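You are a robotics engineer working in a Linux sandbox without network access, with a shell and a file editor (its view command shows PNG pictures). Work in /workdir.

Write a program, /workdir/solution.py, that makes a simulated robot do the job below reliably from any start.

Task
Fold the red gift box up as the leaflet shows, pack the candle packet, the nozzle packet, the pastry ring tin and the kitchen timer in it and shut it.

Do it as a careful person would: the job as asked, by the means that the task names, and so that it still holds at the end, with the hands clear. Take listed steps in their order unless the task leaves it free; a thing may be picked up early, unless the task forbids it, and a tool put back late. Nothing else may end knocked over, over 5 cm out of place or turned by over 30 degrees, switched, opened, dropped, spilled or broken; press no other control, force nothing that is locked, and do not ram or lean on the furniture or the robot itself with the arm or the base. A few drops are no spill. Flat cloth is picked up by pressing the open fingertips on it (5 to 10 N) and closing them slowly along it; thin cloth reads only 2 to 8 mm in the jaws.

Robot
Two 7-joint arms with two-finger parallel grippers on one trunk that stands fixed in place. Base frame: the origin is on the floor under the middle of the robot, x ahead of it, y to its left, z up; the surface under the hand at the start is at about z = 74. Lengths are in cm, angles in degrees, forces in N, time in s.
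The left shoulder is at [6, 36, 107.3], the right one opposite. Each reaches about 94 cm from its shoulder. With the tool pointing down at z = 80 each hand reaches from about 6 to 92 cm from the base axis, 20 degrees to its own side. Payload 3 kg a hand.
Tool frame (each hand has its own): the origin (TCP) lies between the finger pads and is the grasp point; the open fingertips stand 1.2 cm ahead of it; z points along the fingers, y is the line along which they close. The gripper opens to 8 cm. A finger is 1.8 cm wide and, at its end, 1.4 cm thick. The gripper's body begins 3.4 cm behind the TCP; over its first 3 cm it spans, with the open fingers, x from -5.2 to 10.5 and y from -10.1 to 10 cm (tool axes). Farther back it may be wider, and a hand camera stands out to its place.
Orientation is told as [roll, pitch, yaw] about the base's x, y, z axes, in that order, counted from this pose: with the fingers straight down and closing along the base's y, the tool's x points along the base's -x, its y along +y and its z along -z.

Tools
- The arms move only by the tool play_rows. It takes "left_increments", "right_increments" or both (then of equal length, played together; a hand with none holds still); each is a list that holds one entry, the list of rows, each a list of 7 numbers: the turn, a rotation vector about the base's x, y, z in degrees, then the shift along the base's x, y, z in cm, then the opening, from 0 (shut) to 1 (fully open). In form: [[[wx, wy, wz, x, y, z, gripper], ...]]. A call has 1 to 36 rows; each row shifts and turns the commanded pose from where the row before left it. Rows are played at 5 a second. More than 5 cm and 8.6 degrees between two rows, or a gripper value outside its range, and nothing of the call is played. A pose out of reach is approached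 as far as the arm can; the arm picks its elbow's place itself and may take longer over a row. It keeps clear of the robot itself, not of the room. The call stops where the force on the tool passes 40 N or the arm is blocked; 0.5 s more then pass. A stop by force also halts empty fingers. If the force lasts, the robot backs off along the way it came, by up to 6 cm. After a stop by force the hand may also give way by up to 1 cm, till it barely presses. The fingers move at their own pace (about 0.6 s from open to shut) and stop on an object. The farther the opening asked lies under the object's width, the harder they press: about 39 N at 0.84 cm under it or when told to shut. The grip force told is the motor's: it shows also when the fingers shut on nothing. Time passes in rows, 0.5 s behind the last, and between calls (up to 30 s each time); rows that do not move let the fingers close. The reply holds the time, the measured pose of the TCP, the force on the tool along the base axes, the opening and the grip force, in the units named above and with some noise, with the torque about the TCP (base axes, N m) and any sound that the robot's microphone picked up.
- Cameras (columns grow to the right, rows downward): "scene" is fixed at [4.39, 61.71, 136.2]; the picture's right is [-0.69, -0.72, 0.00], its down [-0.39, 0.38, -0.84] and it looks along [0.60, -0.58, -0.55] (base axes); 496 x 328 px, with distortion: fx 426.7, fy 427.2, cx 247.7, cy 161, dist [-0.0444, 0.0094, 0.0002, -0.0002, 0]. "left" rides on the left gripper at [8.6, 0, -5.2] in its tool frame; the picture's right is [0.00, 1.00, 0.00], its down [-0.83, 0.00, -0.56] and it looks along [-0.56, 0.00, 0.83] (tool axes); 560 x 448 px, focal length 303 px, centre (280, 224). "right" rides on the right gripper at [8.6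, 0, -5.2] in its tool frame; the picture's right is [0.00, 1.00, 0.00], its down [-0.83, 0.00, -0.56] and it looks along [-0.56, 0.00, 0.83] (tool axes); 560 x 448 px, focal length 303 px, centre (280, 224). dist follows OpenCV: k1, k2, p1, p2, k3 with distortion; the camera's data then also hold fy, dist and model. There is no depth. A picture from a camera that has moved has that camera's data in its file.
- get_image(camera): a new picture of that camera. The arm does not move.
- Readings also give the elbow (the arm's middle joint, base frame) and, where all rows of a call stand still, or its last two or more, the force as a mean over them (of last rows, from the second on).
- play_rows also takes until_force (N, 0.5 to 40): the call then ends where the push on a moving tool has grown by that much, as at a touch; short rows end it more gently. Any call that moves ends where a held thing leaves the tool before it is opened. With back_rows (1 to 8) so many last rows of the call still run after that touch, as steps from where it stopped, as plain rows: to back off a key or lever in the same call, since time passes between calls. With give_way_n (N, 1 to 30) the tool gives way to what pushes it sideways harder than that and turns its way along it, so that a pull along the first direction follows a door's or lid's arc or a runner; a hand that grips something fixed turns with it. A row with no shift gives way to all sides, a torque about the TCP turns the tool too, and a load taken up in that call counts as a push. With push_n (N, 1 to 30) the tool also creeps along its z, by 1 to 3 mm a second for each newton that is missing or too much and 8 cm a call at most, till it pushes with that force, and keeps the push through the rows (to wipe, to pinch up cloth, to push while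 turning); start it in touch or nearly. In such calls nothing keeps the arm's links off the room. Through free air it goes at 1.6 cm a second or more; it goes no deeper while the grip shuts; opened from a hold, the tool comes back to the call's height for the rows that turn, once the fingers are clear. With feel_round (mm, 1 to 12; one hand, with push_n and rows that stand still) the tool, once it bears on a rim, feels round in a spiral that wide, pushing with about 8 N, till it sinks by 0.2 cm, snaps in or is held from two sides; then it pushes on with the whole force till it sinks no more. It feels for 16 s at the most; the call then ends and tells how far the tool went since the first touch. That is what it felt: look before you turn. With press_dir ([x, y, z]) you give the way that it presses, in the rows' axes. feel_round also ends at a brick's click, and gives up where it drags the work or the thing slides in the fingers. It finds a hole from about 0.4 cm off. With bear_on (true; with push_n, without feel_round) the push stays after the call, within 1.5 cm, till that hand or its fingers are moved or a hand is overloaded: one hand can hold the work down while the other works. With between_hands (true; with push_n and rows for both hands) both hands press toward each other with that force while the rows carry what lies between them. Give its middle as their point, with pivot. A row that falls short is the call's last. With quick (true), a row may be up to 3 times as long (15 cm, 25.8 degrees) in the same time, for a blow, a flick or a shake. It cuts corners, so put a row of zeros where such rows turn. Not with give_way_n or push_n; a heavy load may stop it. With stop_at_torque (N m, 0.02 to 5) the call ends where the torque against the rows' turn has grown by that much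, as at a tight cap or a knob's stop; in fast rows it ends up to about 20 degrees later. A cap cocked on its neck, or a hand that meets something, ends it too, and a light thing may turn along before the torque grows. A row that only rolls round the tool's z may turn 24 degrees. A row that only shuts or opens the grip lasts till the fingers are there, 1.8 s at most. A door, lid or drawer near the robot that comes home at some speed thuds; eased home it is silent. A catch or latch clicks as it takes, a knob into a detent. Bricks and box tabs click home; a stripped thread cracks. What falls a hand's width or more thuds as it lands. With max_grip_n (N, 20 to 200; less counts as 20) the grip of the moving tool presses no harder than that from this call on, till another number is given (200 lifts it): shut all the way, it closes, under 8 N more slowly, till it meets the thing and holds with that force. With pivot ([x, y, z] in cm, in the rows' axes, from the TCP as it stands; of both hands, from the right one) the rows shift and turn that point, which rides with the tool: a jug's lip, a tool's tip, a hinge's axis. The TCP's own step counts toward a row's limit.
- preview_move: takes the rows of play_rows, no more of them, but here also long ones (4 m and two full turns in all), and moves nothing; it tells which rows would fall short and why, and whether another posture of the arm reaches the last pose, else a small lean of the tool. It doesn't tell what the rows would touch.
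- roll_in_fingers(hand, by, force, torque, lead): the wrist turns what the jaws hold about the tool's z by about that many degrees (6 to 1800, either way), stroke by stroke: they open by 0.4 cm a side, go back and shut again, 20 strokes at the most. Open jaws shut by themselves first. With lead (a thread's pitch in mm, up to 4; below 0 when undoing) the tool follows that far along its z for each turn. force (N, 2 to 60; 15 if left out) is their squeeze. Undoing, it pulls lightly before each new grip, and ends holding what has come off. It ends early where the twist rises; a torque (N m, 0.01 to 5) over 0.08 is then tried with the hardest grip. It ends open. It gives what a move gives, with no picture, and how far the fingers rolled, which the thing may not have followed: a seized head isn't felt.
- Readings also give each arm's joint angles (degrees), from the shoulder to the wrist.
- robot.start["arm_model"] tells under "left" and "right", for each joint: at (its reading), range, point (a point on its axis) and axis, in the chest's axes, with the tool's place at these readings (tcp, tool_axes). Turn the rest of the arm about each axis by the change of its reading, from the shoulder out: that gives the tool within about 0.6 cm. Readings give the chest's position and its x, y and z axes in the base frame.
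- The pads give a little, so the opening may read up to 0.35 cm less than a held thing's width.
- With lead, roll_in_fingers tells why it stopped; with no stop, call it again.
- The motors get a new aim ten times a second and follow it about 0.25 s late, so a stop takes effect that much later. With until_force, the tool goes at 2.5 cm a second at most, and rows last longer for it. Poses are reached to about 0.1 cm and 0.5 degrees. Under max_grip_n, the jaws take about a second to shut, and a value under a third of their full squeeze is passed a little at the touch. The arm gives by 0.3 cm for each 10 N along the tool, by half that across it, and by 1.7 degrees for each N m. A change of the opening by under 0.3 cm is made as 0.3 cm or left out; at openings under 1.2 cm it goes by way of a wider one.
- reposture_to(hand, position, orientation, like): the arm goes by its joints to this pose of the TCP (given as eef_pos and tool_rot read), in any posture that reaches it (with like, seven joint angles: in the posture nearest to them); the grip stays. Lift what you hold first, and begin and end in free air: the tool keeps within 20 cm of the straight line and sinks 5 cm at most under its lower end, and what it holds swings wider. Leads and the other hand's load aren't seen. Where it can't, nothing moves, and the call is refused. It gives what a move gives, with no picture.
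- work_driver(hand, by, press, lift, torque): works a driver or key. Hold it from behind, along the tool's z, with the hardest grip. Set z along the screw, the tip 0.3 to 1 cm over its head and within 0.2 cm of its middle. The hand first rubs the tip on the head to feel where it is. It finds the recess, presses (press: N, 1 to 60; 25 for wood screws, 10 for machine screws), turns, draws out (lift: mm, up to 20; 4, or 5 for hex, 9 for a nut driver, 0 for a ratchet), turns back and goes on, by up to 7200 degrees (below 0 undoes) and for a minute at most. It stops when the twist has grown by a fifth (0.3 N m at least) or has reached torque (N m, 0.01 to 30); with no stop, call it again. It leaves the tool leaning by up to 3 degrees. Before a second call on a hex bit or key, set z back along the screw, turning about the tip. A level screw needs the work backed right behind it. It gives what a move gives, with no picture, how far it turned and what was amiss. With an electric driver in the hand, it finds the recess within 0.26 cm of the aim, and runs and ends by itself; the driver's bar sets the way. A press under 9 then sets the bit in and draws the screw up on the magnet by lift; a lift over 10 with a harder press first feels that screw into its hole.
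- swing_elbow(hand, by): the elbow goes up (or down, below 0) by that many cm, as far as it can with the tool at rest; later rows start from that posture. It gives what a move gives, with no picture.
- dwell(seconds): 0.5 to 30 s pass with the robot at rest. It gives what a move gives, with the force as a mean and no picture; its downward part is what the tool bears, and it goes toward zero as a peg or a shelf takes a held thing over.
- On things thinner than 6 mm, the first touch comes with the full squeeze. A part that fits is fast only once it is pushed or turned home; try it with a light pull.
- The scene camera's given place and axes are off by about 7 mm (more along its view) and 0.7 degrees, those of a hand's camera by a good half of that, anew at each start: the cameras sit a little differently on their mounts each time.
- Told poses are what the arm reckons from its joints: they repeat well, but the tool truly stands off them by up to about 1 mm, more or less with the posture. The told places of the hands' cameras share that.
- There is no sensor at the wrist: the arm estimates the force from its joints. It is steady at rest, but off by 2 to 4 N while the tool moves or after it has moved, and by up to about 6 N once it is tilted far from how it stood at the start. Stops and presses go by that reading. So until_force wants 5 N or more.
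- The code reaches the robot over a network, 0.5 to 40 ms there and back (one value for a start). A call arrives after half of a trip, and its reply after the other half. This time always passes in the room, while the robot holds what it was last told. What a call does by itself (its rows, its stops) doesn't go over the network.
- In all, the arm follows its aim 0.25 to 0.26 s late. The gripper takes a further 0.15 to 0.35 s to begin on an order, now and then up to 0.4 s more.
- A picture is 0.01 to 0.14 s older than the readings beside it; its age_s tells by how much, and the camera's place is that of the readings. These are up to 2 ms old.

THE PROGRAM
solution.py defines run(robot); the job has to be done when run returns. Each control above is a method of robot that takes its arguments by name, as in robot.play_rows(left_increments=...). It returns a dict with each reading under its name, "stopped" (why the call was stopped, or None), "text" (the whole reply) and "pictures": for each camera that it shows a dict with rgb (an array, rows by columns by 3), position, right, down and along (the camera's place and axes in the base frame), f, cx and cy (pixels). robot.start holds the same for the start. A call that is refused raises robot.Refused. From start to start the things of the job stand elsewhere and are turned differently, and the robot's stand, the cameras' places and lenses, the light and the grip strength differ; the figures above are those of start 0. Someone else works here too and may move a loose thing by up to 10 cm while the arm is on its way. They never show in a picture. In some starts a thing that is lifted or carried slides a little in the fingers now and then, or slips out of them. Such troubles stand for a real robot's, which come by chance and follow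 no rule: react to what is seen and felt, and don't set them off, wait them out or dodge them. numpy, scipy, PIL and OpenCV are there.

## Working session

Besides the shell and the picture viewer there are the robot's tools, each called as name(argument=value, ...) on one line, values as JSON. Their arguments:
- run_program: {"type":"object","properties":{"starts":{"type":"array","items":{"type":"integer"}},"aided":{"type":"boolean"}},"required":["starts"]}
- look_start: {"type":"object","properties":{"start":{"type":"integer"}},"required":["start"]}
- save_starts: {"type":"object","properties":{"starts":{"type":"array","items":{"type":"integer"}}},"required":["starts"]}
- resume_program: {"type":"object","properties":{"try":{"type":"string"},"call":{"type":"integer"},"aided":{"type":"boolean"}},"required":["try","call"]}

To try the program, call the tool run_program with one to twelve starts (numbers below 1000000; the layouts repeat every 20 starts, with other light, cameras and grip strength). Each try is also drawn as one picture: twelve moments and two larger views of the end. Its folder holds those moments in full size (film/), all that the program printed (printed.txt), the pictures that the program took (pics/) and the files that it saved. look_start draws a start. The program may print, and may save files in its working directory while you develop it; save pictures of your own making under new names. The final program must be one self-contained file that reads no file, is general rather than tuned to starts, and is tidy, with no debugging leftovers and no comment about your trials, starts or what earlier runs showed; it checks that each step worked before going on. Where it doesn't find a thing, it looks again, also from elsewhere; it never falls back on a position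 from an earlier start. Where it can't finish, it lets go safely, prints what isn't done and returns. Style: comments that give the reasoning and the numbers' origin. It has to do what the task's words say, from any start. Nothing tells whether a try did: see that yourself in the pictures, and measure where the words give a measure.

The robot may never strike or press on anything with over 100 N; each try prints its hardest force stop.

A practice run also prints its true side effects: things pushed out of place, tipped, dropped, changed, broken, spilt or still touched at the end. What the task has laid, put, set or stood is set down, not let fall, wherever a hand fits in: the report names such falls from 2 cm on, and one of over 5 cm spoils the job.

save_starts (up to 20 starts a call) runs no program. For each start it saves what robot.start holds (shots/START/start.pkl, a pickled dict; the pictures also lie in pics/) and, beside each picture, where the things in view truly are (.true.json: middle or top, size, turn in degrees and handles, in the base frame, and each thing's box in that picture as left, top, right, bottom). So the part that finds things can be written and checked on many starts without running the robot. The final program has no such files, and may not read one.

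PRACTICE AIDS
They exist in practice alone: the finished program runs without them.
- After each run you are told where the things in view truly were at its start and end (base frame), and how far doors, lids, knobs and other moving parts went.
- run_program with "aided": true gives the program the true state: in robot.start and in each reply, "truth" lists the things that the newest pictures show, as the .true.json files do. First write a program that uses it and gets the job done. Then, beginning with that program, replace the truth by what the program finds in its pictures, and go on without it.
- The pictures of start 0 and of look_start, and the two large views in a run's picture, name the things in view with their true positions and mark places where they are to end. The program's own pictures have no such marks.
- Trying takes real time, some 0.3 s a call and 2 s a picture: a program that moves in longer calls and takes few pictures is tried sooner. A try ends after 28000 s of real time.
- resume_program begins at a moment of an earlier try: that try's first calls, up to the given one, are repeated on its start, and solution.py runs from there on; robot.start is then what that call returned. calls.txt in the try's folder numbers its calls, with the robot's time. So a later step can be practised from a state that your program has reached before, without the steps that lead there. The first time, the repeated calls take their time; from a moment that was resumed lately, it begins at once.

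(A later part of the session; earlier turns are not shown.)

```bash
cd /workdir && ls runs/078_start38 && grep -v '^    #' runs/078_start38/log.txt | cut -c1-220 | tail -80
```

```text
calls.txt
film
film.png
goods.pkl
log.txt
looks.pkl
pics
printed.txt
room.pkl
solution.py
state0.pkl
state119.pkl
state142.pkl
state187.pkl
state19.pkl
state212.pkl
state237.pkl
state282.pkl
state317.pkl
state364.pkl
state378.pkl
state47.pkl
state69.pkl
state91.pkl
== #0 find the things
== #19 fold up the sides
#19 t20 lift_side  score 4.0 [ 43.1 -17.   -0.5] side=near bite=0.5 v=2.5 lean=22 worker=left 
  #47 inspect q1.00 err [-0.05  0.    0.02] NS=24.8/23.6
#47 t68 stand_side  score 4.0 [ 43.2 -17.1  -1. ] side=near peak=131.0 v=5 slant=0 lean=22 worker=left 
  #69 inspect q0.99 err [-0.07  0.01 -0.03] NS=74.0/73.9 NFE=-0.4/0.0 NBE=-0.3/0.0
#69 t106 stand_side  score 3.8 [ 43.1 -17.1  -1. ] side=near peak=153.01 v=5 slant=0 lean=22 worker=left 
  #91 inspect q0.98 err [-0.1  -0.02 -0.06] NS=85.6/85.6 NFE=-8.3/-7.9 NBE=-8.3/-8.2
#91 t143 lift_side  score 4.0 [ 43.1 -17.1  -1.1] side=far bite=0.5 v=2.5 lean=22 worker=left 
  #119 inspect q0.98 err [-0.08 -0.03 -0.34] FS=25.7/24.2
#119 t189 stand_side  score 4.0 [ 42.8 -17.1  -0.3] side=far peak=155.48 v=5 slant=0 lean=22 worker=left 
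  #142 inspect q0.96 err [-0.04 -0.01 -0.15] FS=83.2/83.4 FFE=-3.9/-3.5 FBE=-4.5/-3.8
== #142 fold in the ears
#142 t228 fold_ears PLACE score 4.0 [ 54. -26.   0.] worker=right peaks={'far': 153, 'near': 153} lean=20 tilt=0 
#142 t228 slide_box  score 4.0 [ 42.7 -17.1  -0.2] lean=0 camera=1 hand=left 
  #161 inspect q0.98 err [-0.06 -0.02 -0.06] 
#161 t263 fold_ears  score 4.0 [ 53.9 -26.   -0.1] worker=right peaks={'far': 153, 'near': 153} lean=20 tilt=0 
  #187 inspect q0.98 err [-0.06 -0.01 -0.01] NS=85.7/85.9 FS=80.2/80.8 NBE=16.8/86.2 FBE=21.2/82.7
#187 t316 fold_ears  score 3.7 [ 53.9 -26.   -0. ] worker=right peaks={'far': 161, 'near': 161} lean=20 tilt=0 
  #212 inspect q0.98 err [-0.1  -0.07 -0.  ] NS=85.8/85.9 FS=78.3/78.8 NBE=15.8/90.7 FBE=22.9/87.2
#212 t368 fold_ears  score 4.0 [ 53.9 -26.   -0. ] worker=right peaks={'far': 166, 'near': 166} lean=20 tilt=0 
  #237 inspect q0.99 err [-0.04  0.02 -0.09] NS=85.9/85.9 FS=75.6/76.0 NBE=82.4/95.3 FBE=82.8/89.8
       FBE 91.0
       NBE 97.0
#237 t420 fold_ears PLACE score 4.0 [ 48. -26.   0.] worker=left peaks={'far': 144, 'near': 144} lean=20 tilt=0 
#237 t420 slide_box  score 4.0 [ 53.9 -25.9  -0.1] lean=0 camera=1 hand=left 
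  #256 inspect q0.98 err [-0.12  0.03 -0.24] 
#256 t453 fold_ears  score 4.0 [ 48.1 -26.   -0.2] worker=left peaks={'far': 144, 'near': 144} lean=20 tilt=0 
  #282 inspect q0.98 err [-0.14  0.01 -0.09] NS=84.8/84.8 FS=76.7/76.9 NFE=76.8/79.2 FFE=76.3/77.3
       FFE 79.0
       NFE 81.0
== #282 fold and lock the front wall
#282 t506 lift_front  score 4.0 [ 48.1 -26.   -0.1] bite=0.5 lean=20 camera=-1 
  #317 inspect q0.98 err [-0.07 -0.11 -0.01] fr=22.7/19.8 to=10.4/17.3 in=2.8/1.4
#317 t572 close_front  score 4.0 [ 48.  -26.1  -0. ] lean=20 camera=1 
   #355 stopped in row 8 (left hand): the force on the tool passed its limit at 42 N (the readings are from after the stop); the commanded pose is now the measured one
   #362 heard: thud
  #364 inspect q0.79 err [-0.11 -0.19  0.45] fr=88.8/50.5 to=86.5/37.1 in=89.8/68.5 NS=88.1/84.4 FS=81.7/82.7 NFE=90.0/82.7 FFE=89.5/81.3
#364 t662 close_front PLACE score 4.0 [ 54. -18.   0.] lean=20 camera=-1 
#364 t662 slide_box  score 4.0 [ 57.  -12.2   5.5] lean=0 camera=1 hand=right 
  #370 begin q0.73 err [-0.43  2.36  0.36] fr=89.2/50.5 to=86.5/37.1 in=89.8/68.5 NFE=90.0/82.7 FFE=89.5/81.3
close_front broken off: the box has been moved
  #378 inspect q0.88 err [-0.05 -0.11  0.33] fr=90.9/50.5 to=108.1/37.1 in=101.9/68.5 NS=84.8/84.4 FS=82.1/82.7 NFE=90.2/82.7 FFE=89.5/81.3
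#378 t689 close_front PLACE score 4.0 [ 54. -34.   0.] lean=20 camera=-1 
#378 t689 slide_box  score 4.0 [ 57.  -12.1   5.3] lean=0 camera=1 hand=right 
   #379 LEAFLET [77.0, -9.8, 87.3] [79.6, -7.9, 87.3]
  #383 begin q0.64 err [-0.38  2.58  0.38] fr=91.2/50.5 to=108.1/37.1 in=101.9/68.5 NFE=90.2/82.7 FFE=89.5/81.3
close_front broken off: the box has been moved
  #391 inspect q0.86 err [-0.05 -0.11  0.31] fr=90.1/50.5 to=106.8/37.1 in=102.9/68.5 NS=84.8/84.4 FS=82.4/82.7 NFE=90.2/82.7 FFE=89.5/81.3
FAILED could not lock the front wall
```

```bash
cd /workdir && cat src/h_tray.py
```

```text
# ---------------------------------------------------------------------------------------------
# Motions for the sides, the ears and the front wall
# ---------------------------------------------------------------------------------------------
# A crease that is held bent for some seconds keeps about KEEP of what lay beyond its first
# SPRING degrees, so a panel that is to stand upright has to be bent to about 150 degrees.
KEEP, SPRING, SOAK = 0.6, 6, 5
SIDE = {'near': -1, 'far': 1}               # the sign of u
HIGH = 26                                   # height at which motions begin and end


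def across(hand, lean=0):
    """Jaws along u, camera and body turned away from the other hand."""
    return leaning(SIGN[hand] * V, lean, SIGN[hand] * V)


def watch(job, left, right):
    """The left camera looks along the box from the front; the right one from the lid's end or a side."""
    job.enter(left=left, right=right)


FRONT_VIEWS = [tool((0, 14, HIGH), across('left', 10), 8), tool((-6, 18, HIGH), leaning(unit(V - U / 3), 22, V), 8)]
END_VIEWS = [tool((0, v, HIGH), across('right', 10), 8) for v in (-26, -18)]
SIDE_VIEWS = [tool((s * u, -13, HIGH), leaning(s * U, lean, s * U), 8)
              for u, lean in ((15, 6), (9, 0)) for s in (-1, 1)]


def close_up(job):
    """Both cameras low over the flat blank."""
    poses = {hand: tool((-3, v, 13), DOWN, 8) for hand, v in zip(HANDS, (11, -21))}
    job.enter(**{hand: at_height(pose, HIGH) for hand, pose in poses.items()})
    job.together(**{hand: [pose] for hand, pose in poses.items()})


def begin(job, **poses):
    """Come down to these poses from above and from wider apart, and take a last look."""
    job.enter(**{hand: at_height(shifted(pose, 6 * SIGN[hand] * V), HIGH) for hand, pose in poses.items()})
    job.together(**{hand: [pose] for hand, pose in poses.items()})
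    job.confirm(*poses)


def leave(job):
    job.together(**{hand: [at_height(job.aim(hand), max(HIGH, job.aim(hand).p[2]))] for hand in job.busy})


def let_go(job, hand):
    """A hand that bears on the card aims up to 2 cm into it, and has to come free in the first row."""
    job.go(hand, shifted(job.aim(hand), 3 * UP), step=4, slack=3)
    job.sync(hand)


def hold_down(job, hand, pose, force=24):
    """Pin the card with the hand in this pose, so that the other hand's push cannot shift it."""
    job.approach(hand, shifted(pose, 1.2 * UP))
    job.touch(hand, shifted(pose, -0.8 * UP), 6)
    job.bear_on(hand, pose, force)


class Edge(namedtuple('Edge', 'hinge out length upright')):
    """A panel as one hand works on it: a point under the hinge, the direction and the distance to
    the free edge, and the tool's axes.  Fingers are placed at `r` from the hinge and height `z`."""

    def finger(self, r, z, tilt, opening, aside):
        R = turn(np.cross(UP, self.out), tilt) @ self.upright
        return tool(self.hinge + r * self.out + z * UP, R, opening, aside * self.out)

    def back(self, r, z, tilt=-1):
        """The back of the shut fingers, on the side that faces the hinge."""
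        return self.finger(r, z, tilt, 0, -FINGER)

    def pad(self, r, z, tilt=0):
        """The pad of the outer finger of the open hand."""
        return self.finger(r, z, tilt, 8, 4)


def prise(job, hand, edge, bite, way):
    """Take a flat panel's edge along (r, z) points, although no fingertip gets under the card as it lies.

    The fingers push `bite` cm into the edge.  That loads the arm like a spring, with 10 N or so, and
    friction then carries the edge up with them.
    """
    beside = edge.length + 0.7
    job.approach(hand, edge.back(beside, 8), edge.back(beside, 1))
    # The arm's height is only good to a millimetre, so it is taken from a touch on the table.
    # Past the table's edge there is none, and the fingers may go lower.
    z = max(job.touch(hand, edge.back(beside, -0.6), 5) - 0.6, -0.2)
    job.expect(z < 0.25, 'something lies beside the card')
    # Fingers that slide on the table jam and hop, so they feel for the edge 1.3 mm over it and
    # sink to 0.4 mm only there.
    job.go(hand, edge.back(beside, z + 0.13))
    off = job.touch(hand, edge.back(edge.length - 1.2, z + 0.13), 6, step=0.15) - 1.2
    job.expect(off > -0.9, 'the edge of the card is not felt')
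    z += 0.04
    for _ in range(2):
        job.approach(hand, edge.back(edge.length + off + 0.15, z))
    job.go(hand, edge.back(edge.length + off - bite, z), step=0.15)
    job.go(hand, *[edge.back(r + off - bite, z + 0.95 * height) for r, height in way])
    job.wait(SOAK)
    job.go(hand, shifted(job.aim(hand), 1.5 * edge.out - 0.8 * UP), edge.back(beside + 0.6, 2), step=0.5)
    job.approach(hand, edge.back(beside + 0.6, 4))


def overbend(job, hand, edge, now, peak, slant=0):
    """Push a half-raised panel over to `peak` degrees, hold it there and let it come back.

    With a slant the fingers go ahead of the wrist, which saves the arm some reach.
    """
    length, half = edge.length, CARD / 2

    def at(a):
        tilt = np.interp(a, (20, 40, 90), (2.6, slant / 3, slant))
        # Up to the vertical the pad pushes the edge; beyond, the finger's end pushes the face.
        if a <= 85:
            # A low panel hardly comes nearer as it rises, so the pad leads it, or it would slip off.
            lead = np.interp(a, (30, 75), (0.6, 0))
            return edge.pad(length * cos(a) + half * sin(a) - lead, max(0.25, half + length * sin(a) - 0.9), tilt)
        r = length - 0.85
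        return edge.pad(r * cos(a) + half * sin(a), half + r * sin(a) - half * cos(a), tilt)

    # The pad sets out well below the edge, and meets it wherever it is.
    now = np.clip(now - 15, 11, 80)
    outside = shifted(at(now), (length * (1 - cos(now)) + 1.3) * edge.out)
    job.approach(hand, at_height(outside, 9), outside)
    job.go(hand, at(now), step=0.5)
    job.go(hand, *map(at, np.arange(now, 90, 5)), *map(at, np.linspace(90, peak, 13)))
    job.wait(SOAK)
    job.go(hand, *map(at, np.linspace(peak, 70, 9)))
    job.go(hand, edge.pad(2.8, 6, slant / 2), edge.pad(2.8, 8, slant / 2), step=2)


def lift_side(job, side, worker, lean, bite, v):
    """One hand pins the base, `v` from its middle, while the other lifts a side till it keeps about 20 degrees."""
    s, holder = SIDE[side], OTHER[worker]
    edge = Edge(vec(s * SIDE_U, (8.5 - v) * SIGN[worker], 0), s * U, WALL, across(worker))
    # The gripper's body is 20 cm wide and lower than a wall, so it has to miss a side that stands.
    beside = job.box['far side' if side == 'near' else 'near side'] > 15
    pin = tool((2.9 * s * beside, v * SIGN[holder], CARD), across(holder, lean), 6 if beside else 8)
    begin(job, **{holder: shifted(pin, 12 * UP + 3 * SIGN[holder] * V), worker: edge.back(2, 14)})
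    job.go(holder, shifted(pin, 6 * UP))
    hold_down(job, holder, pin)
    prise(job, worker, edge, bite, [(WALL * cos(a), WALL * sin(a)) for a in (1, 2, 3.5, 5, *np.arange(7, 48, 2.5))])
    let_go(job, holder)
    leave(job)


def stand_side(job, side, worker, lean, peak, v, slant):
    """The other hand pins the flat front or the lid, just clear of the ears that stick out along it.

    The push acts `v` from the middle toward that hand, so that it does not swing the blank round.
    """
    holder = OTHER[worker]
    edge = Edge(vec(SIDE[side] * SIDE_U, v * SIGN[holder], 0), SIDE[side] * U, WALL, across(worker))
    pin = tool((0, 16.2 * SIGN[holder], CARD), across(holder, lean), 8)
    begin(job, **{holder: shifted(pin, 12 * UP), worker: shifted(edge.pad(5.6, 14), 8 * SIGN[worker] * V)})
    hold_down(job, holder, pin)
    overbend(job, worker, edge, job.box[side + ' side'], peak, slant)
    let_go(job, holder)
    leave(job)


def pin_by_palm(job, holder, lean, worker_pose, v=2.6):
    """With the sides up, the gripper's body bears on their top edges and steadies them too."""
    outward = SIGN[holder] * V
    # The body begins 4.6 cm above the fingers' end and is 2.4 cm thick there.
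    height = WALL + CARD / 2 - 4.6 * cos(lean) + 1.2 * sin(lean)
    palm = tool(v * outward + height * UP, across(holder, lean), 0)
    begin(job, **{holder: shifted(palm, 12 * UP + 4 * outward), OTHER[holder]: worker_pose})
    job.go(holder, shifted(palm, 6 * UP))
    hold_down(job, holder, palm, 22)


def fold_ears(job, worker, lean, tilt, peaks):
    """Shut fingers walk round each ear's hinge at the worker's end of the box."""
    f, R = SIGN[worker], across(worker, tilt)

    def at(s, a, z=3.5, gap=0.0):
        along, normal = vec(-s * sin(a), f * cos(a), 0), vec(s * cos(a), f * sin(a), 0)
        # The fingers' end is 2.8 by 1.86 cm; its leading corner meets the ear 3.9 cm from the hinge.
        corner = np.tanh(4 * normal) * (FINGER + 0.3, 0.93, 0)
        reach = np.abs(normal) @ (FINGER + 0.3, 0.93, 0)
        return tool(vec(s * SIDE_U, f * EAR_V, z) + (3.9 + corner @ along / 2) * along
                    + (CARD / 2 + reach + gap) * normal, R, 0)

    pin_by_palm(job, OTHER[worker], lean, tool((0, 14 * f, 14), R, 0), v=3.6)
    for side, peak in peaks.items():
        s = SIDE[side]
        job.approach(worker, at(s, -8, 8, 1.2), at(s, -8, gap=1.2))
        job.go(worker, *[at(s, a) for a in np.linspace(-5, peak, 20)])
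        job.wait(SOAK)
        job.go(worker, *[at(s, a) for a in np.linspace(peak, 70, 8)], at(s, 70, 5.5), at(s, 70, 8))
    let_go(job, OTHER[worker])
    leave(job)


def slide_box(job, place, hand, camera, lean):
    """Pinch the near side, which stands from the first fold on, and slide the box over the table."""
    R = leaning(SIGN[hand] * V, lean, camera * SIGN[hand] * V)
    grip = tool((-SIDE_U, 0, 2.9), R, 3.6)
    begin(job, **{hand: shifted(grip, 14 * UP)})
    job.approach(hand, shifted(grip, 4 * UP), shifted(grip, -0.15 * U))
    job.go(hand, grip)
    job.pinch(hand, (0.1, 0.7), 20)
    R_box, t_box = box_frame(job.box)
    R_new, t_new = box_frame(place)
    job.go(hand, moved(shifted(grip._replace(opening=0), 0.05 * UP), R_box.T @ R_new, R_box.T @ (t_new - t_box)),
           step=1.5)
    job.grip(hand, 3.2)
    job.rise(hand, HIGH)
    job.box.update({key: place[key] for key in POSE})


def lift_front(job, camera, lean, bite):
    """Lift the front's three panels by their free edge.

    They curl as they come up, most at the wall's top, and only a crease bent past 20 degrees keeps
    anything.  Once the edge stays off the table, a finger pad takes it along a wider arc.
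    """
    edge = Edge(WALL_V * V, V, FRONT_END - WALL_V, axes(-UP, camera * U))
    curls = [dict(job.box, front=a, top=1.6 * a, inner=a) for a in (0.2, 0.4, 0.7, *np.arange(1, 18, 0.7))]
    pin_by_palm(job, 'right', lean, edge.back(7, 12))
    prise(job, 'left', edge, bite, [front_edge(curl)[1:] - (WALL_V, CARD / 2) for curl in curls])
    job.approach('left', *[edge.pad(edge.length + 0.8, 3, 2.6)] * 3, edge.pad(edge.length + 0.7, 0.2, 2.6), step=2)
    job.go('left', edge.pad(edge.length + 0.4, 0.2, 2.6), edge.pad(edge.length - 0.45, 0.2, 2.6), step=0.25)
    job.go('left', *[edge.pad(r * cos(a), r * sin(a) - 0.6, np.interp(a, (25, 60), (2.6, 20)))
                     for a in (7, 10, 13, 16, 20, 24, *range(28, 66, 4))
                     for r in [np.interp(a, (4, 20, 40, 70), (9.85, 9.6, 9.4, 9.3))]])
    job.wait(2)
    job.go('left', edge.pad(5.85, 7, 20), edge.pad(8.85, 4.5, 10), edge.pad(10.6, 4.5), edge.pad(10.6, 9), step=1)
    let_go(job, 'right')
    leave(job)


def front_edge(box):
    """Where the front's free edge is, in the box's frame."""
    R, t = panel_frames(dict(box, x=0, y=0, yaw=0))['inner']
    return R @ (FRONT_END * V) + t - TABLE * UP


def close_front(job, camera, lean):
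    """Stand the front wall, roll the inner wall over the ears and press its tabs home.

    The fingers work over one tab, 5 cm from the middle, where they miss the other hand's bracket.
    """
    edge = Edge(vec(5 * camera, WALL_V, 0), V, FRONT_END - WALL_V, axes(-UP, camera * U))

    def over_top(f, tilt=20):
        """On the inner wall, 4 cm from the standing wall's top and f degrees from the vertical."""
        return edge.back(-0.25 - 4 * sin(f) + 0.15 * cos(f), 5.2 + 4 * cos(f) + 0.15 * sin(f), tilt)

    def jaws(inner, width, z, tilt=0, squeeze=0.0):
        pose = edge.finger(inner + width / 2 - WALL_V, z, tilt, width, 0)
        return pose._replace(opening=max(0, width - squeeze))

    if front_edge(job.box)[1] > 9.5:
        under = np.clip(front_edge(job.box)[2] - 0.9, 1.2, 3.6)
        pin_by_palm(job, 'right', lean, edge.back(10.6, 12, 20))
        job.approach('left', edge.back(10.6, under, 20))
        job.go('left', *[edge.back(r * cos(a), 0.15 + r * sin(a), 20) for a in range(int(under * 6.7), 106, 4)
                         for r in [np.interp(a, (24, 100), (9.0, 8.6))]], step=0.8)
        job.go('left', *[over_top(f) for f in range(40, 71, 6)])
        # The push is now downward, so the palm may leave; it would be in the opening fingers' way.
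        palm = job.aim('right')
        job.approach('right', *[shifted(palm, vec(0, *by)) for by in ((-1, 2), (-3.2, 4.6), (-12, 6))], step=2.6)
        job.go('left', *map(over_top, np.linspace(70, 88, 6), np.linspace(20, 0, 6)))
        # The jaws open till the outer finger has passed the wall.
        job.go('left', *[jaws(5.3 - 0.6 * k, 4 * k, 5.5) for k in np.linspace(0, 1, 10)], max_grip_n=200)
    else:
        # A front that has been folded before leans out by 40 degrees, with the inner wall about level.
        # The outer finger stands it up again, and the inner one comes in over the inner wall.
        pin = tool((0, -16.2, CARD), across('right', lean), 8)
        begin(job, right=shifted(pin, 12 * UP), left=jaws(4.6, 8, 13, 15))
        hold_down(job, 'right', pin)
        job.approach('left', jaws(4.6, 8, 4.2, 15))
        job.go('left', jaws(0.6, 8, 5.4, 15), step=0.4, max_grip_n=200)
        job.go('left', *[jaws(8.55 - w, w, 4.4 + w / 8, 15) for w in np.linspace(8, 4, 8)])
        let_go(job, 'right')
    curl = []
    for f in range(96, 137, 5):
        r = np.interp(f, (90, 150), (2.8, 3.4))
        inner = 7.48 - r * sin(f) + 0.15 * cos(f)
        curl.append(jaws(inner, np.interp(f, (96, 130), (8.7, 8.35)) - inner, 5.07 + r * cos(f) + 0.15 * sin(f)))
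    job.go('left', *curl)
    # The tabs scrape over the base on their last 20 degrees.  That takes a pinch as low as the
    # gripper's body allows, with the inner finger the lower one.
    job.go('left', jaws(5, 3.5, 1.45, -5), step=0.3)
    job.go('left', *[jaws(8.5 - w, w, 1.4, -5, 0.9) for w in np.linspace(3.5, 1.2, 10)])
    for force in (26, 31, 35):
        job.grip('left', 0, max_grip_n=200)
        # A lighter pinch still keeps the tabs over their slots, and friction then drives them in.
        job.grip('left', 0, max_grip_n=20)
        job.sync('left')
        pinched = job.aim('left')
        job.touch('left', shifted(pinched, -2.5 * UP), force)
        # The jaws go on bearing down as they loosen, and the gripper's body presses the wall's top level.
        loose = shifted(job.aim('left')._replace(opening=1.7), -0.6 * UP)
        with suppress(Trouble):
            job.go('left', *[loose._replace(opening=0)] * 3, *[loose] * 3, step=0.25)
        job.sync('left')
        job.touch('left', shifted(job.aim('left'), -1.8 * UP), force - 6)
        job.go('left', at_height(job.aim('left'), pinched.p[2] - 0.15), step=0.5)
        if job.clicks >= 2:
            break
    job.grip('left', 4)
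    leave(job)
```

```bash
cd /workdir && awk '/#317 t572 close_front/,/#364 t662 close_front PLACE/' runs/078_start38/log.txt | cut -c1-260; sed -n 345,366p runs/078_start38/calls.txt | cut -c1-250
```

```text
#317 t572 close_front  score 4.0 [ 48.  -26.1  -0. ] lean=20 camera=1 
    #326 fr=20 to=17 in=1 [48.1 -26.0 0.0]  R(-0.10 -2.73 7.22|2 -0 1|0.00 22)
    #327 fr=20 to=17 in=1 [48.1 -26.0 0.0]  R(-0.00 -2.71 2.42|0 -0 2|0.00 22)
    #328 fr=20 to=17 in=1 [48.1 -26.0 0.0]  R(-0.12 -2.67 1.18|1 1 0|0.00 22)
    #329 fr=20 to=17 in=1 [48.1 -26.0 0.0]  R(-0.22 -2.76 1.06|0 1 22|0.00 22)
    #330 fr=20 to=17 in=1 [48.1 -26.0 0.0] L(4.87 19.93 3.04|-0 -1 0|0.00 22) R(-0.23 -2.76 1.06|-0 0 21|0.00 22)
    #331 fr=87 to=31 in=7 [48.1 -26.0 0.0] L(4.95 7.28 8.15|-0 1 3|0.00 22) R(-0.26 -2.77 1.06|-1 0 22|0.00 22)
    #332 fr=92 to=33 in=32 [48.2 -26.0 0.0] L(4.86 5.49 6.54|-2 2 5|0.00 22) R(-0.39 -2.75 1.06|-4 -1 25|0.00 22)
    #333 fr=91 to=38 in=30 [48.2 -26.2 0.0] L(4.89 5.53 6.40|-1 0 3|0.00 21) R(-0.40 -14.56 6.38|0 -0 -0|0.00 22)
    #334 fr=91 to=43 in=42 [48.2 -26.2 0.0] L(4.87 5.30 5.76|-1 -1 5|0.00 22) R(-0.42 -14.53 6.37|1 -0 -0|0.00 22)
    #335 fr=89 to=48 in=40 [48.1 -26.9 0.0] L(4.96 7.44 5.68|-1 -3 4|4.01 1) R(-0.31 -13.84 6.36|1 -0 -0|0.00 21)
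    #336 fr=91 to=37 in=91 [48.1 -26.9 0.0] L(5.04 7.17 3.80|-2 -2 14|3.31 0) R(-0.32 -13.83 6.38|1 -0 -0|0.00 22)
    #337 fr=89 to=41 in=107 [48.1 -26.2 0.0] L(4.96 6.81 1.65|-2 -1 4|3.44 6) R(-0.32 -14.53 6.37|0 -1 0|0.00 22)
    #338 fr=90 to=59 in=121 [48.1 -26.1 0.0] L(4.99 7.89 1.45|-2 -2 2|0.99 16) R(-0.31 -14.63 6.36|-0 -1 -1|0.00 22)
    #339 fr=90 to=59 in=120 [48.1 -26.1 0.0] L(5.01 7.87 1.54|-2 -0 1|0.97 28) R(-0.31 -14.63 6.36|-0 -1 -1|0.00 22)
    #340 fr=90 to=60 in=120 [48.1 -26.1 0.0] L(5.02 7.89 1.50|-2 -3 2|0.99 18) R(-0.31 -14.64 6.36|-0 -1 -1|0.00 22)
    #341 fr=90 to=61 in=119 [48.0 -26.1 0.0] L(5.18 7.87 0.79|-1 -2 2|0.99 18) R(-0.21 -14.62 6.37|1 -1 -1|0.00 22)
    #342 fr=90 to=64 in=112 [48.0 -26.2 0.0] L(5.14 7.95 0.70|-2 -0 10|1.71 1) R(-0.22 -14.53 6.37|1 -1 -1|0.00 22)
    #343 fr=90 to=64 in=108 [48.0 -25.9 0.0] L(5.10 7.63 0.68|-2 -2 2|1.73 2) R(-0.22 -14.83 6.37|0 -1 -1|0.00 22)
    #344 fr=89 to=62 in=109 [48.0 -25.7 0.0] L(5.09 7.56 1.30|-1 -2 -1|1.77 2) R(-0.21 -15.04 6.36|0 -1 -1|0.00 22)
    #345 fr=90 to=61 in=118 [47.9 -26.1 0.0] L(5.17 7.85 1.33|-2 -1 1|0.91 28) R(-0.11 -14.64 6.36|0 -1 -1|0.00 22)
    #346 fr=90 to=61 in=118 [47.9 -26.1 0.0] L(5.19 7.89 1.33|-0 -0 1|0.93 18) R(-0.11 -14.63 6.36|0 -1 -1|0.00 22)
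    #347 fr=90 to=64 in=116 [48.0 -26.2 0.0] L(5.24 7.87 0.71|-2 -2 3|0.99 17) R(-0.21 -14.54 6.36|1 -1 0|0.00 22)
    #348 fr=90 to=68 in=107 [48.0 -26.2 0.0] L(5.14 7.93 0.66|-1 2 12|1.71 0) R(-0.22 -14.53 6.38|1 -1 0|0.00 22)
    #349 fr=90 to=66 in=105 [48.1 -26.0 0.0] L(5.24 7.55 0.70|-1 -0 4|1.75 1) R(-0.31 -14.74 6.36|1 0 0|0.00 22)
    #350 fr=89 to=64 in=107 [48.1 -26.0 0.0] L(5.23 7.55 0.99|-1 -2 0|1.77 2) R(-0.31 -14.73 6.36|1 0 0|0.00 22)
    #351 fr=90 to=63 in=117 [48.1 -26.4 0.0] L(5.26 7.86 1.13|-1 -2 1|0.91 27) R(-0.31 -14.33 6.36|1 0 0|0.00 22)
    #352 fr=90 to=63 in=117 [48.1 -26.4 0.0] L(5.20 7.87 1.14|-2 -1 2|0.93 17) R(-0.31 -14.34 6.36|1 0 0|0.00 22)
    #353 fr=90 to=66 in=114 [48.1 -26.5 0.0] L(5.24 7.87 0.69|-1 -1 2|0.97 19) R(-0.32 -14.23 6.37|1 1 -1|0.00 22)
    #354 fr=90 to=69 in=108 [48.1 -26.5 0.0] L(5.23 7.90 0.65|-4 1 12|1.67 0) R(-0.32 -14.23 6.38|1 1 -1|0.00 22)
    #355 fr=90 to=66 in=105 [48.3 -26.2 0.0] L(5.29 7.45 0.69|-2 -0 5|1.73 2) R(-0.51 -14.54 6.36|0 1 -0|0.00 22)
   #355 stopped in row 8 (left hand): the force on the tool passed its limit at 42 N (the readings are from after the stop); the commanded pose is now the measured one
    #356 fr=89 to=65 in=106 [48.2 -26.3 0.0] L(5.25 7.53 0.83|-2 -1 1|1.73 2) R(-0.41 -14.44 6.36|0 1 -0|0.00 22)
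    #357 fr=86 to=49 in=92 [48.2 -25.4 1.0] L(5.35 6.51 0.90|-2 -2 0|4.03 0) R(-0.68 -15.33 6.36|0 1 -0|0.00 22)
   #362 heard: thud
  #364 inspect q0.79 err [-0.11 -0.19  0.45] fr=88.8/50.5 to=86.5/37.1 in=89.8/68.5 NS=88.1/84.4 FS=81.7/82.7 NFE=90.0/82.7 FFE=89.5/81.3
#364 t662 close_front PLACE score 4.0 [ 54. -18.   0.] lean=20 camera=-1 
345 624.9 s play_rows
346 626.3 s play_rows
347 628.9 s play_rows
348 631.3 s play_rows
349 633.3 s play_rows
350 634.2 s play_rows
351 636.3 s play_rows
352 637.7 s play_rows
353 640.3 s play_rows
354 642.8 s play_rows
355 644.9 s play_rows
356 645.8 s play_rows
357 651.9 s play_rows
358 654.0 s play_rows
359 655.8 s reposture_to
360 658.2 s reposture_to
361 659.9 s reposture_to
362 661.9 s play_rows
363 662.0 s get_image
364 662.0 s get_image
365 672.4 s reposture_to
366 674.1 s reposture_to
```

```bash
cd /workdir && for s in 52 43 39 29 27 31 37; do echo "== $s"; awk '/close_front  score/{f=1} f{print} /== #.*(back|wings)/{if(f)exit}' runs/078_start$s/log.txt | sed 's/ R(.*//' | cut -c1-150 | sed -n '9,32p' | grep -v "roll\|inspect" | head -16; done
```

```text
== 52
    #286 fr=91 to=55 in=12 [55.0 -26.2 0.0] L(-5.10 5.55 6.42|0 1 3|0.00 16)
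    #287 fr=89 to=73 in=13 [55.0 -26.2 0.0] L(-5.10 5.39 5.61|-0 2 4|0.00 16)
    #288 fr=86 to=80 in=10 [55.0 -27.1 0.0] L(-5.05 7.73 5.58|0 -0 4|3.98 1)
    #289 fr=88 to=97 in=39 [55.0 -26.6 0.0] L(-5.02 7.20 3.12|1 -0 4|3.29 1)
    #290 fr=88 to=97 in=51 [55.0 -26.2 0.0] L(-5.03 6.90 1.69|-0 3 5|3.38 2)
    #291 fr=90 to=74 in=106 [55.0 -26.1 0.0] L(-5.05 7.96 1.49|-1 2 4|1.01 14)
    #292 fr=90 to=74 in=106 [55.0 -26.1 0.0] L(-5.05 7.96 1.49|-0 0 3|1.01 14)
    #293 fr=90 to=75 in=106 [55.0 -26.1 0.0] L(-5.05 7.96 1.48|-1 1 4|1.01 14)
    #294 fr=90 to=80 in=100 [54.9 -26.1 0.0] L(-4.86 7.96 0.69|-2 2 3|1.01 14)
   #294 heard: click, click
    #295 fr=90 to=80 in=98 [54.9 -26.1 0.0] L(-4.88 7.87 0.67|-3 5 13|1.73 0)
    #296 fr=89 to=91 in=88 [55.0 -26.2 0.0] L(-4.99 7.90 0.56|-1 2 4|1.73 0)
    #297 fr=89 to=91 in=88 [55.0 -26.2 0.0] L(-5.10 8.05 1.26|-1 2 0|1.73 0)
    #298 fr=89 to=91 in=88 [55.0 -26.2 0.0] L(-5.10 8.05 1.26|-1 2 1|4.03 0)
== #309 fold up the back wall
== 43
    #283 fr=91 to=55 in=11 [55.1 -30.3 0.0] L(-4.98 5.64 6.47|-0 -0 4|0.00 15)
    #284 fr=88 to=74 in=13 [55.2 -30.3 0.0] L(-5.04 5.54 5.64|2 -2 5|0.00 16)
    #285 fr=87 to=79 in=10 [55.2 -31.1 0.0] L(-5.08 7.68 5.61|-0 -1 3|4.04 1)
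    #286 fr=88 to=97 in=38 [55.1 -30.2 0.0] L(-4.99 6.87 3.01|0 -0 5|3.16 1)
    #287 fr=89 to=97 in=52 [55.1 -30.2 0.0] L(-5.00 6.86 1.60|1 1 5|3.32 2)
    #288 fr=90 to=75 in=105 [55.1 -30.2 0.0] L(-4.99 7.95 1.54|0 -3 2|0.96 27)
    #289 fr=90 to=75 in=105 [55.1 -30.2 0.0] L(-4.97 7.96 1.53|0 -3 2|1.00 27)
    #290 fr=90 to=76 in=105 [55.2 -30.1 0.0] L(-5.01 7.92 1.53|1 -3 3|1.00 22)
    #291 fr=90 to=78 in=102 [55.1 -30.1 0.0] L(-4.88 7.86 1.22|2 1 3|0.96 19)
    #292 fr=90 to=82 in=97 [55.1 -30.0 0.0] L(-5.02 7.90 0.65|1 1 4|1.68 0)
   #292 heard: click, click
    #293 fr=90 to=90 in=89 [55.1 -30.1 0.0] L(-4.90 7.92 0.57|-2 0 4|1.68 0)
    #294 fr=89 to=90 in=89 [55.1 -30.1 0.0] L(-4.96 7.97 1.37|2 -1 0|1.68 0)
    #295 fr=89 to=90 in=89 [55.1 -30.1 0.0] L(-4.96 7.96 1.39|1 -1 0|4.00 0)
== #305 fold up the back wall
== 39
    #298 fr=90 to=56 in=12 [52.6 -21.2 26.0] L(4.87 5.42 6.40|1 -0 3|0.00 33)
    #299 fr=89 to=75 in=14 [52.6 -21.3 26.0] L(4.93 5.36 5.59|0 0 3|0.00 32)
    #300 fr=88 to=77 in=11 [52.9 -22.0 25.0] L(4.82 7.53 5.65|0 -1 3|4.03 0)
    #301 fr=88 to=97 in=37 [52.7 -21.4 26.0] L(4.94 6.86 3.01|0 -1 4|3.18 2)
    #302 fr=88 to=97 in=50 [52.6 -21.2 26.0] L(5.01 6.78 1.57|-0 2 4|3.53 2)
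    #303 fr=90 to=74 in=106 [52.6 -21.4 26.0] L(4.99 7.98 1.49|1 -1 3|0.98 24)
    #304 fr=90 to=74 in=106 [52.5 -21.4 26.0] L(5.07 7.91 1.52|0 1 4|0.94 41)
    #305 fr=90 to=75 in=105 [52.5 -21.4 26.0] L(5.04 7.97 1.49|0 -1 3|1.01 22)
    #306 fr=90 to=79 in=101 [52.5 -21.4 26.0] L(5.11 7.90 1.04|0 -1 2|0.98 19)
   #306 heard: click, click
    #307 fr=90 to=81 in=98 [52.5 -21.4 26.0] L(5.05 7.97 0.70|0 2 7|1.71 0)
    #308 fr=89 to=93 in=86 [52.5 -21.4 26.0] L(5.06 7.89 0.57|0 1 3|1.71 0)
    #309 fr=89 to=93 in=86 [52.5 -21.4 26.0] L(5.07 7.97 1.28|0 1 1|1.71 0)
    #310 fr=89 to=93 in=86 [52.5 -21.4 26.0] L(5.07 7.96 1.28|0 1 0|3.99 0)
== #320 fold up the back wall
== 29
    #267 fr=90 to=53 in=17 [51.0 -20.6 -7.0] L(-4.91 5.58 6.42|-2 3 6|0.00 33)
    #268 fr=90 to=69 in=18 [51.1 -20.6 -7.0] L(-4.99 5.32 5.72|0 -1 4|0.00 32)
    #269 fr=88 to=74 in=14 [51.0 -21.4 -6.0] L(-4.85 7.65 5.63|-0 -2 2|3.96 1)
    #270 fr=90 to=98 in=38 [51.1 -20.9 -7.0] L(-4.90 7.00 3.14|-1 -1 6|3.16 1)
    #271 fr=90 to=98 in=48 [51.1 -20.4 -7.0] L(-4.88 6.66 1.69|-1 1 6|3.50 1)
    #272 fr=90 to=73 in=107 [51.0 -20.7 -7.0] L(-4.91 7.89 1.65|-1 -2 5|0.98 32)
    #273 fr=90 to=73 in=107 [51.0 -20.6 -7.0] L(-4.89 7.83 1.65|-1 -1 4|0.98 32)
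    #274 fr=90 to=74 in=106 [51.0 -20.6 -7.0] L(-4.92 7.88 1.63|-1 -1 5|0.99 22)
    #275 fr=90 to=80 in=101 [51.1 -20.6 -7.0] L(-4.91 7.91 1.57|-1 -1 2|0.98 21)
   #275 heard: click, click
    #276 fr=90 to=80 in=100 [51.0 -20.6 -7.0] L(-4.91 7.97 0.93|-1 -1 1|1.69 0)
    #277 fr=89 to=90 in=89 [51.1 -20.6 -7.0] L(-5.02 7.83 0.61|0 -2 3|1.69 0)
    #278 fr=89 to=90 in=89 [51.1 -20.6 -7.0] L(-5.02 8.00 1.44|-0 -2 -1|1.69 0)
    #279 fr=89 to=90 in=89 [51.1 -20.6 -7.0] L(-5.01 8.00 1.44|-0 -2 -1|3.99 0)
== #290 fold up the back wall
== 27
    #285 fr=91 to=52 in=16 [49.9 -26.4 0.0] L(5.00 5.40 6.45|-1 2 5|0.00 19)
    #286 fr=88 to=71 in=17 [49.9 -26.5 0.0] L(5.04 5.41 5.69|1 1 5|0.00 18)
    #287 fr=86 to=75 in=14 [49.8 -27.3 -1.0] L(4.95 7.70 5.69|1 0 3|3.97 0)
    #288 fr=88 to=97 in=39 [49.8 -26.7 0.0] L(5.09 7.03 3.02|1 -1 4|3.17 0)
    #289 fr=88 to=97 in=50 [49.8 -26.4 0.0] L(5.15 6.76 1.63|1 3 5|3.57 2)
    #290 fr=90 to=74 in=106 [49.8 -26.4 0.0] L(5.14 7.86 1.50|-2 -3 4|1.01 21)
    #291 fr=90 to=74 in=106 [49.8 -26.4 0.0] L(5.14 7.89 1.50|-3 -1 5|1.01 21)
    #292 fr=90 to=74 in=106 [49.8 -26.4 0.0] L(5.14 7.89 1.50|-2 -2 4|1.01 21)
    #293 fr=90 to=80 in=101 [49.8 -26.5 0.0] L(5.23 7.93 1.40|0 2 2|0.99 21)
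   #293 heard: click, click
    #294 fr=90 to=82 in=98 [49.8 -26.4 0.0] L(5.11 7.93 0.76|-2 1 4|1.68 0)
    #295 fr=89 to=90 in=90 [49.8 -26.4 0.0] L(5.19 7.77 0.60|1 3 2|1.68 0)
    #296 fr=89 to=90 in=90 [49.8 -26.4 0.0] L(5.11 7.97 1.35|1 1 -0|1.68 0)
    #297 fr=89 to=90 in=90 [49.8 -26.4 0.0] L(5.11 7.96 1.36|1 2 -0|3.99 0)
== #307 fold up the back wall
== 31
    #262 fr=91 to=58 in=11 [46.6 -34.3 29.0] L(4.89 5.36 6.42|0 1 5|0.00 16)
    #263 fr=89 to=76 in=12 [46.7 -34.3 29.0] L(4.83 5.23 5.58|1 1 4|0.00 16)
    #264 fr=87 to=80 in=10 [47.0 -35.0 29.0] L(4.90 7.43 5.56|-1 -1 3|3.95 1)
    #265 fr=89 to=98 in=38 [46.9 -34.8 29.0] L(4.86 7.16 3.18|-0 -1 6|3.25 1)
    #266 fr=89 to=97 in=51 [46.6 -34.4 30.0] L(5.08 6.75 1.44|0 1 5|3.51 3)
    #267 fr=90 to=76 in=105 [46.7 -34.4 29.0] L(4.89 7.94 1.48|-2 -1 2|1.01 13)
    #268 fr=90 to=76 in=105 [46.7 -34.4 29.0] L(4.89 7.94 1.48|-1 -1 3|1.01 13)
    #269 fr=90 to=76 in=105 [46.7 -34.4 29.0] L(4.89 7.94 1.48|-1 -1 3|1.01 13)
    #270 fr=90 to=80 in=100 [46.7 -34.5 29.0] L(4.93 8.00 0.72|-0 2 5|1.01 13)
   #270 heard: click, click
    #271 fr=90 to=81 in=98 [46.7 -34.5 29.0] L(4.89 8.01 0.71|-1 4 13|1.71 0)
    #272 fr=89 to=91 in=88 [46.7 -34.6 29.0] L(5.01 7.89 0.58|1 1 2|1.71 0)
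    #273 fr=89 to=91 in=88 [46.7 -34.6 29.0] L(4.98 7.82 1.33|-0 1 -1|1.71 0)
    #274 fr=89 to=91 in=88 [46.7 -34.6 29.0] L(4.99 7.83 1.30|0 1 -1|4.01 0)
== #284 fold up the back wall
== 37
    #287 fr=91 to=57 in=10 [48.9 -34.2 -1.0] L(-5.06 5.52 6.42|1 0 4|0.00 6)
    #288 fr=90 to=75 in=12 [48.9 -34.3 -1.0] L(-5.06 5.40 5.63|1 0 4|0.00 6)
    #289 fr=86 to=80 in=10 [48.8 -35.1 0.0] L(-4.92 7.78 5.63|2 -1 4|4.03 0)
    #290 fr=88 to=97 in=39 [48.8 -34.6 -1.0] L(-5.02 7.16 3.18|2 -1 4|3.22 1)
    #291 fr=88 to=97 in=51 [48.9 -34.1 -1.0] L(-5.04 6.70 1.55|3 2 2|3.58 2)
    #292 fr=90 to=73 in=107 [48.8 -34.2 -1.0] L(-5.07 7.92 1.54|2 1 2|0.98 29)
    #293 fr=90 to=73 in=107 [48.8 -34.1 -1.0] L(-5.05 7.84 1.52|3 1 1|0.98 29)
    #294 fr=90 to=74 in=106 [48.8 -34.2 -1.0] L(-5.03 7.93 1.52|2 2 2|1.01 20)
    #295 fr=90 to=79 in=102 [48.8 -34.2 -1.0] L(-4.92 7.87 1.21|1 3 2|0.98 19)
    #296 fr=90 to=81 in=98 [48.8 -34.2 -1.0] L(-5.03 7.95 0.74|2 0 4|1.68 0)
   #296 heard: click, click
    #297 fr=89 to=90 in=89 [48.8 -34.2 -1.0] L(-4.99 7.88 0.63|2 -0 3|1.68 0)
    #298 fr=89 to=90 in=89 [48.8 -34.2 -1.0] L(-5.04 8.00 1.31|3 0 1|1.68 0)
    #299 fr=89 to=90 in=89 [48.8 -34.2 -1.0] L(-5.03 8.00 1.32|2 0 1|3.98 0)
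== #309 fold up the back wall
```

View /workdir/runs/078_start38/film.png

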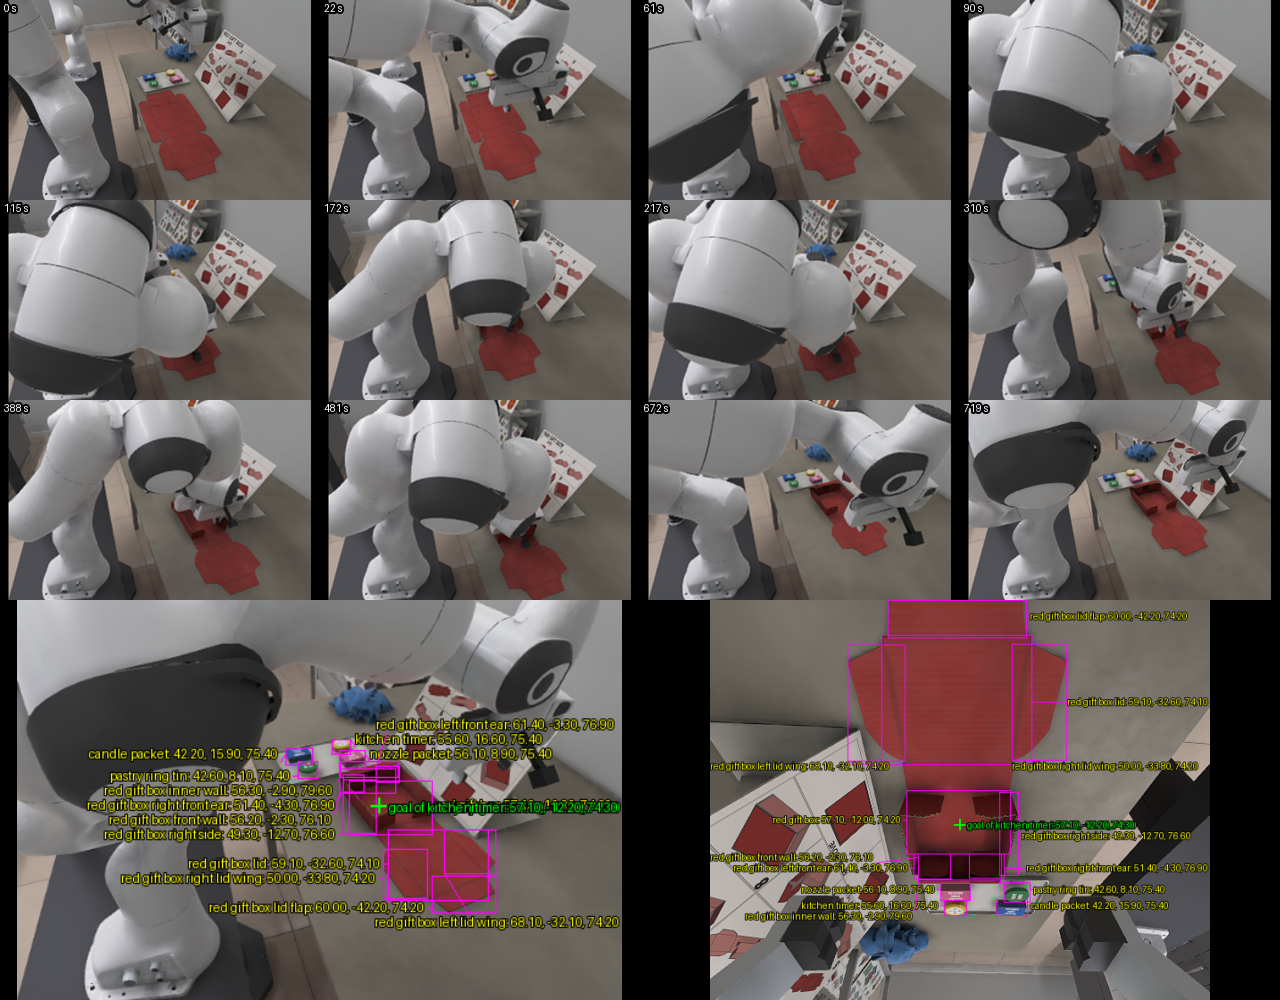

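```bash
cd /workdir && cat src/k_steps.py
```

```text
# ---------------------------------------------------------------------------------------------
# The leaflet's steps, each checked in pictures before the next begins
# ---------------------------------------------------------------------------------------------
def overview(job, shift=0):
    """Poses in which both cameras look at the table from 50 cm above its front edge."""
    R = leaning(U, 12, -U)
    return {hand: job.in_box(Pose(vec(36, y + shift, TABLE + 50) - R @ CAMERA, R, 8))
            for hand, y in zip(HANDS, (12, -28))}


def watch_from_above(job):
    job.enter(**overview(job))


def survey(job):
    """Find the blank, the goods and the free part of the table, and calibrate the cameras."""
    for shift in (0, 15, -15):
        job.together(step=4, **{hand: [pose] for hand, pose in overview(job, shift).items()})
        far = {hand: job.view(hand) for hand in HANDS}
        views = list(far.values())
        box = find_blank(views)
        job.goods = {name: seen for name in GOODS for seen in [find_good([far['left']], name)] if seen}
        if box is None or len(job.goods) < 2:
            continue
        places = [seen.p for seen in job.goods.values()]
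        job.box, job.room = box, Room(views, box, places)
        seen = {hand: [far[hand]] for hand in HANDS}
        for motion, variants in ((close_up, [{}]), (watch, options(left=FRONT_VIEWS, right=END_VIEWS))):
            with suppress(Trouble):
                perform(job, motion, variants)
                for hand in HANDS:
                    seen[hand].append(job.view(hand))
                leave(job)
        job.box, job.mounts, quality = calibrate(seen, box)
        if quality > 0.7:
            job.room = Room(views, job.box, places)
            return
        job.mounts = {hand: np.zeros(6) for hand in HANDS}
    raise Trouble('the blank and the goods are not to be found')


def inspect(job, expected=None):
    """Measure the box with both cameras; if it is not as it should be, from high up first."""
    expected = expected or {}
    lid_is_up = max(job.box['back'], expected.get('back', 0)) > 8
    viewpoints = options(left=FRONT_VIEWS, right=SIDE_VIEWS + END_VIEWS if lid_is_up else END_VIEWS)
    try:
        perform(job, watch, viewpoints)
        job.look(expected)
    except Trouble:
        everything = {**{name: job.box[name] for name in PANELS if name != 'base'}, **expected}
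        perform(job, watch_from_above)
        job.box = fit_box([job.view(hand) for hand in HANDS], job.box, everything)[0]
        perform(job, watch, viewpoints)
        job.look({name: job.box[name] for name in everything})


def back_off(job):
    """Let go of whatever the hands hold and lift them clear."""
    for hand in HANDS:
        job.sync(hand)
        pose = job.aim(hand)
        if pose.p[2] < HIGH - 1:
            with suppress(Trouble):
                job.grip(hand, max(pose.opening, min(8, job.width(hand) + 1.5)))
                job.go(hand, shifted(job.aim(hand), 2 * UP - 2 * pose.R[:, 2]), step=4)
            with suppress(Trouble):
                job.rise(hand, HIGH)


def attempt(job, motion, variants, expected):
    """Play a motion and measure what has come of it; returns whether it ran to its end."""
    try:
        if job.box['near side'] > 65:
            make_room(job, motion, variants)
        perform(job, motion, variants)
    except Trouble as trouble:
        print(f'{motion.__name__} broken off: {trouble}')
        back_off(job)
        inspect(job, {name: job.box[name] for name in expected})
        return False
    inspect(job, expected)
    return True


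def tries(job, goal, reached, count=5):
    """Count attempts till the goal is reached; give up after `count` of them."""
    for number in range(count):
        if reached():
            return
        yield number
    job.expect(reached(), f'could not {goal}')


def peak_for(job, angle):
    """How far to bend a crease for it to rest at this angle; the fingers reach 166 degrees."""
    return min(angle / job.keep + SPRING, 166)


def fold_sides(job):
    """The near side comes first: once it stands, it is the handle by which the box is slid."""
    for side in SIDE:
        name = side + ' side'
        for number in tries(job, f'lift the {name}', lambda: job.box[name] > 13):
            attempt(job, lift_side, options(side=[side], bite=[0.5 + number / 10], v=(2.5, 6.5), lean=(22, 14, 32),
                                            worker=HANDS), {name: 22})
        # A side that leans in would stop the inner wall, one that leans out is pulled upright by it.
        # The first bend stays well short, and shows how much this card keeps.
        for number in tries(job, f'stand the {name}', lambda: job.box[name] > 83):
            target = 75 if side == 'near' and job.box[name] < 55 else 87
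            peak = peak_for(job, target)
            # The table turns the ears out a little while the side lies bent over.
            expected = {name: target, side + ' front ear': -4, side + ' back ear': -4}
            variants = options(side=[side], peak=[peak], v=(5, 0, -4), slant=(0, 25), lean=(22, 14), worker=HANDS)
            if attempt(job, stand_side, variants, expected):
                job.keep = np.clip(job.box[name] / (peak - SPRING), 0.45, 0.8)


def fold_all_ears(job):
    """The front wall presses its ears the last degrees; short back ears would push the lid open."""
    for worker, end, target in (('right', 'back', 82), ('left', 'front', 77)):
        def short():
            return [side for side in ('far', 'near') if job.box[f'{side} {end} ear'] < target - 12]

        for number in tries(job, f'fold in the {end} ears', lambda: not short()):
            peaks = {side: peak_for(job, target + 4 * number) for side in short()}
            expected = {name: job.box[name] for name in ('near side', 'far side')}
            attempt(job, fold_ears, options(worker=[worker], peaks=[peaks], lean=(20, 26), tilt=(0, 10)),
                    {**expected, **{f'{side} {end} ear': target for side in peaks}})


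def fold_front(job):
    for number in tries(job, 'lift the front', lambda: front_edge(job.box)[2] > 2.5):
        attempt(job, lift_front, options(bite=[0.5 + number / 10], lean=(20,), camera=(-1, 1)),
                {'front': 22, 'top': 10, 'inner': 5})
    shut = {'front': 89.5, 'top': 89, 'inner': 90, 'near side': 89, 'far side': 89,
            'near front ear': 90, 'far front ear': 90}
    # Each tab clicks as it goes home, and a wall that is not locked springs back to 50 degrees.
    for _ in tries(job, 'lock the front wall', lambda: job.clicks >= 2 and job.box['front'] > 75):
        attempt(job, close_front, options(lean=(20,), camera=(-1, 1)), shut)
    # A locked wall is square, whereas pictures tell its three angles apart poorly.
    job.box.update(shut)
    inspect(job)


def fold_back(job):
    for _ in tries(job, 'fold the back wall', lambda: job.box['back'] > 20):
        attempt(job, roll_tray, options(lean=(20, 35), camera=(-1, 1), hand=HANDS[::-1]), {'back': 34, 'lid': 0})


def fold_lid(job):
    for name, lean, camera in (('near wing', 64, 1), ('far wing', 64, -1), ('flap', 0, -1)):
        for _ in tries(job, f'turn in the {name}', lambda: job.box[name] > 35):
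            attempt(job, twist_tab, options(name=[name], lean=[lean], camera=(camera, -camera), holder_camera=(-1, 1)),
                    {name: 55, 'back': job.box['back'], 'lid': job.box['lid']})

    def short():
        return [side for side in ('far', 'near') if job.box[side + ' wing'] < 84]

    # Wings that lean out would land on the sides instead of going in between them.
    for number in tries(job, 'stand the wings', lambda: not short()):
        # They are soft, so the arm gives less than at a side and the same aim bends them 8 % more.
        peaks = {side: peak_for(job, (91 + 4 * number) / 1.08) for side in short()}
        attempt(job, stand_wings, options(peaks=[peaks], tilt=(13, 20)),
                {'back': 15, 'lid': 0, **{side + ' wing': 91 for side in peaks}})
    # That has pressed the back wall down again, to where it would jam under the ears' corners.
    fold_back(job)


def shut_box(job):
    for _ in tries(job, 'shut the lid', lambda: job.box['back'] + job.box['lid'] > 176):
        attempt(job, shut_lid, options(lean=(10, 16, 22)), {'back': 89, 'lid': 92, 'flap': 88})


STEPS = (('find the things', survey), ('fold up the sides', fold_sides), ('fold in the ears', fold_all_ears),
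         ('fold and lock the front wall', fold_front), ('fold up the back wall', fold_back),
         ('fold the wings and the flap', fold_lid), ('pack the goods', pack_goods), ('shut the box', shut_box))


def run(robot):
    job = Job(robot)
    for number, (_, step) in enumerate(STEPS):
        try:
            step(job)
        except Trouble as trouble:
            back_off(job)
            print(f'Stopped: {trouble}.  Not done:', ', '.join(name for name, _ in STEPS[number:]))
            return
    print('The box is folded, packed and shut.')
```

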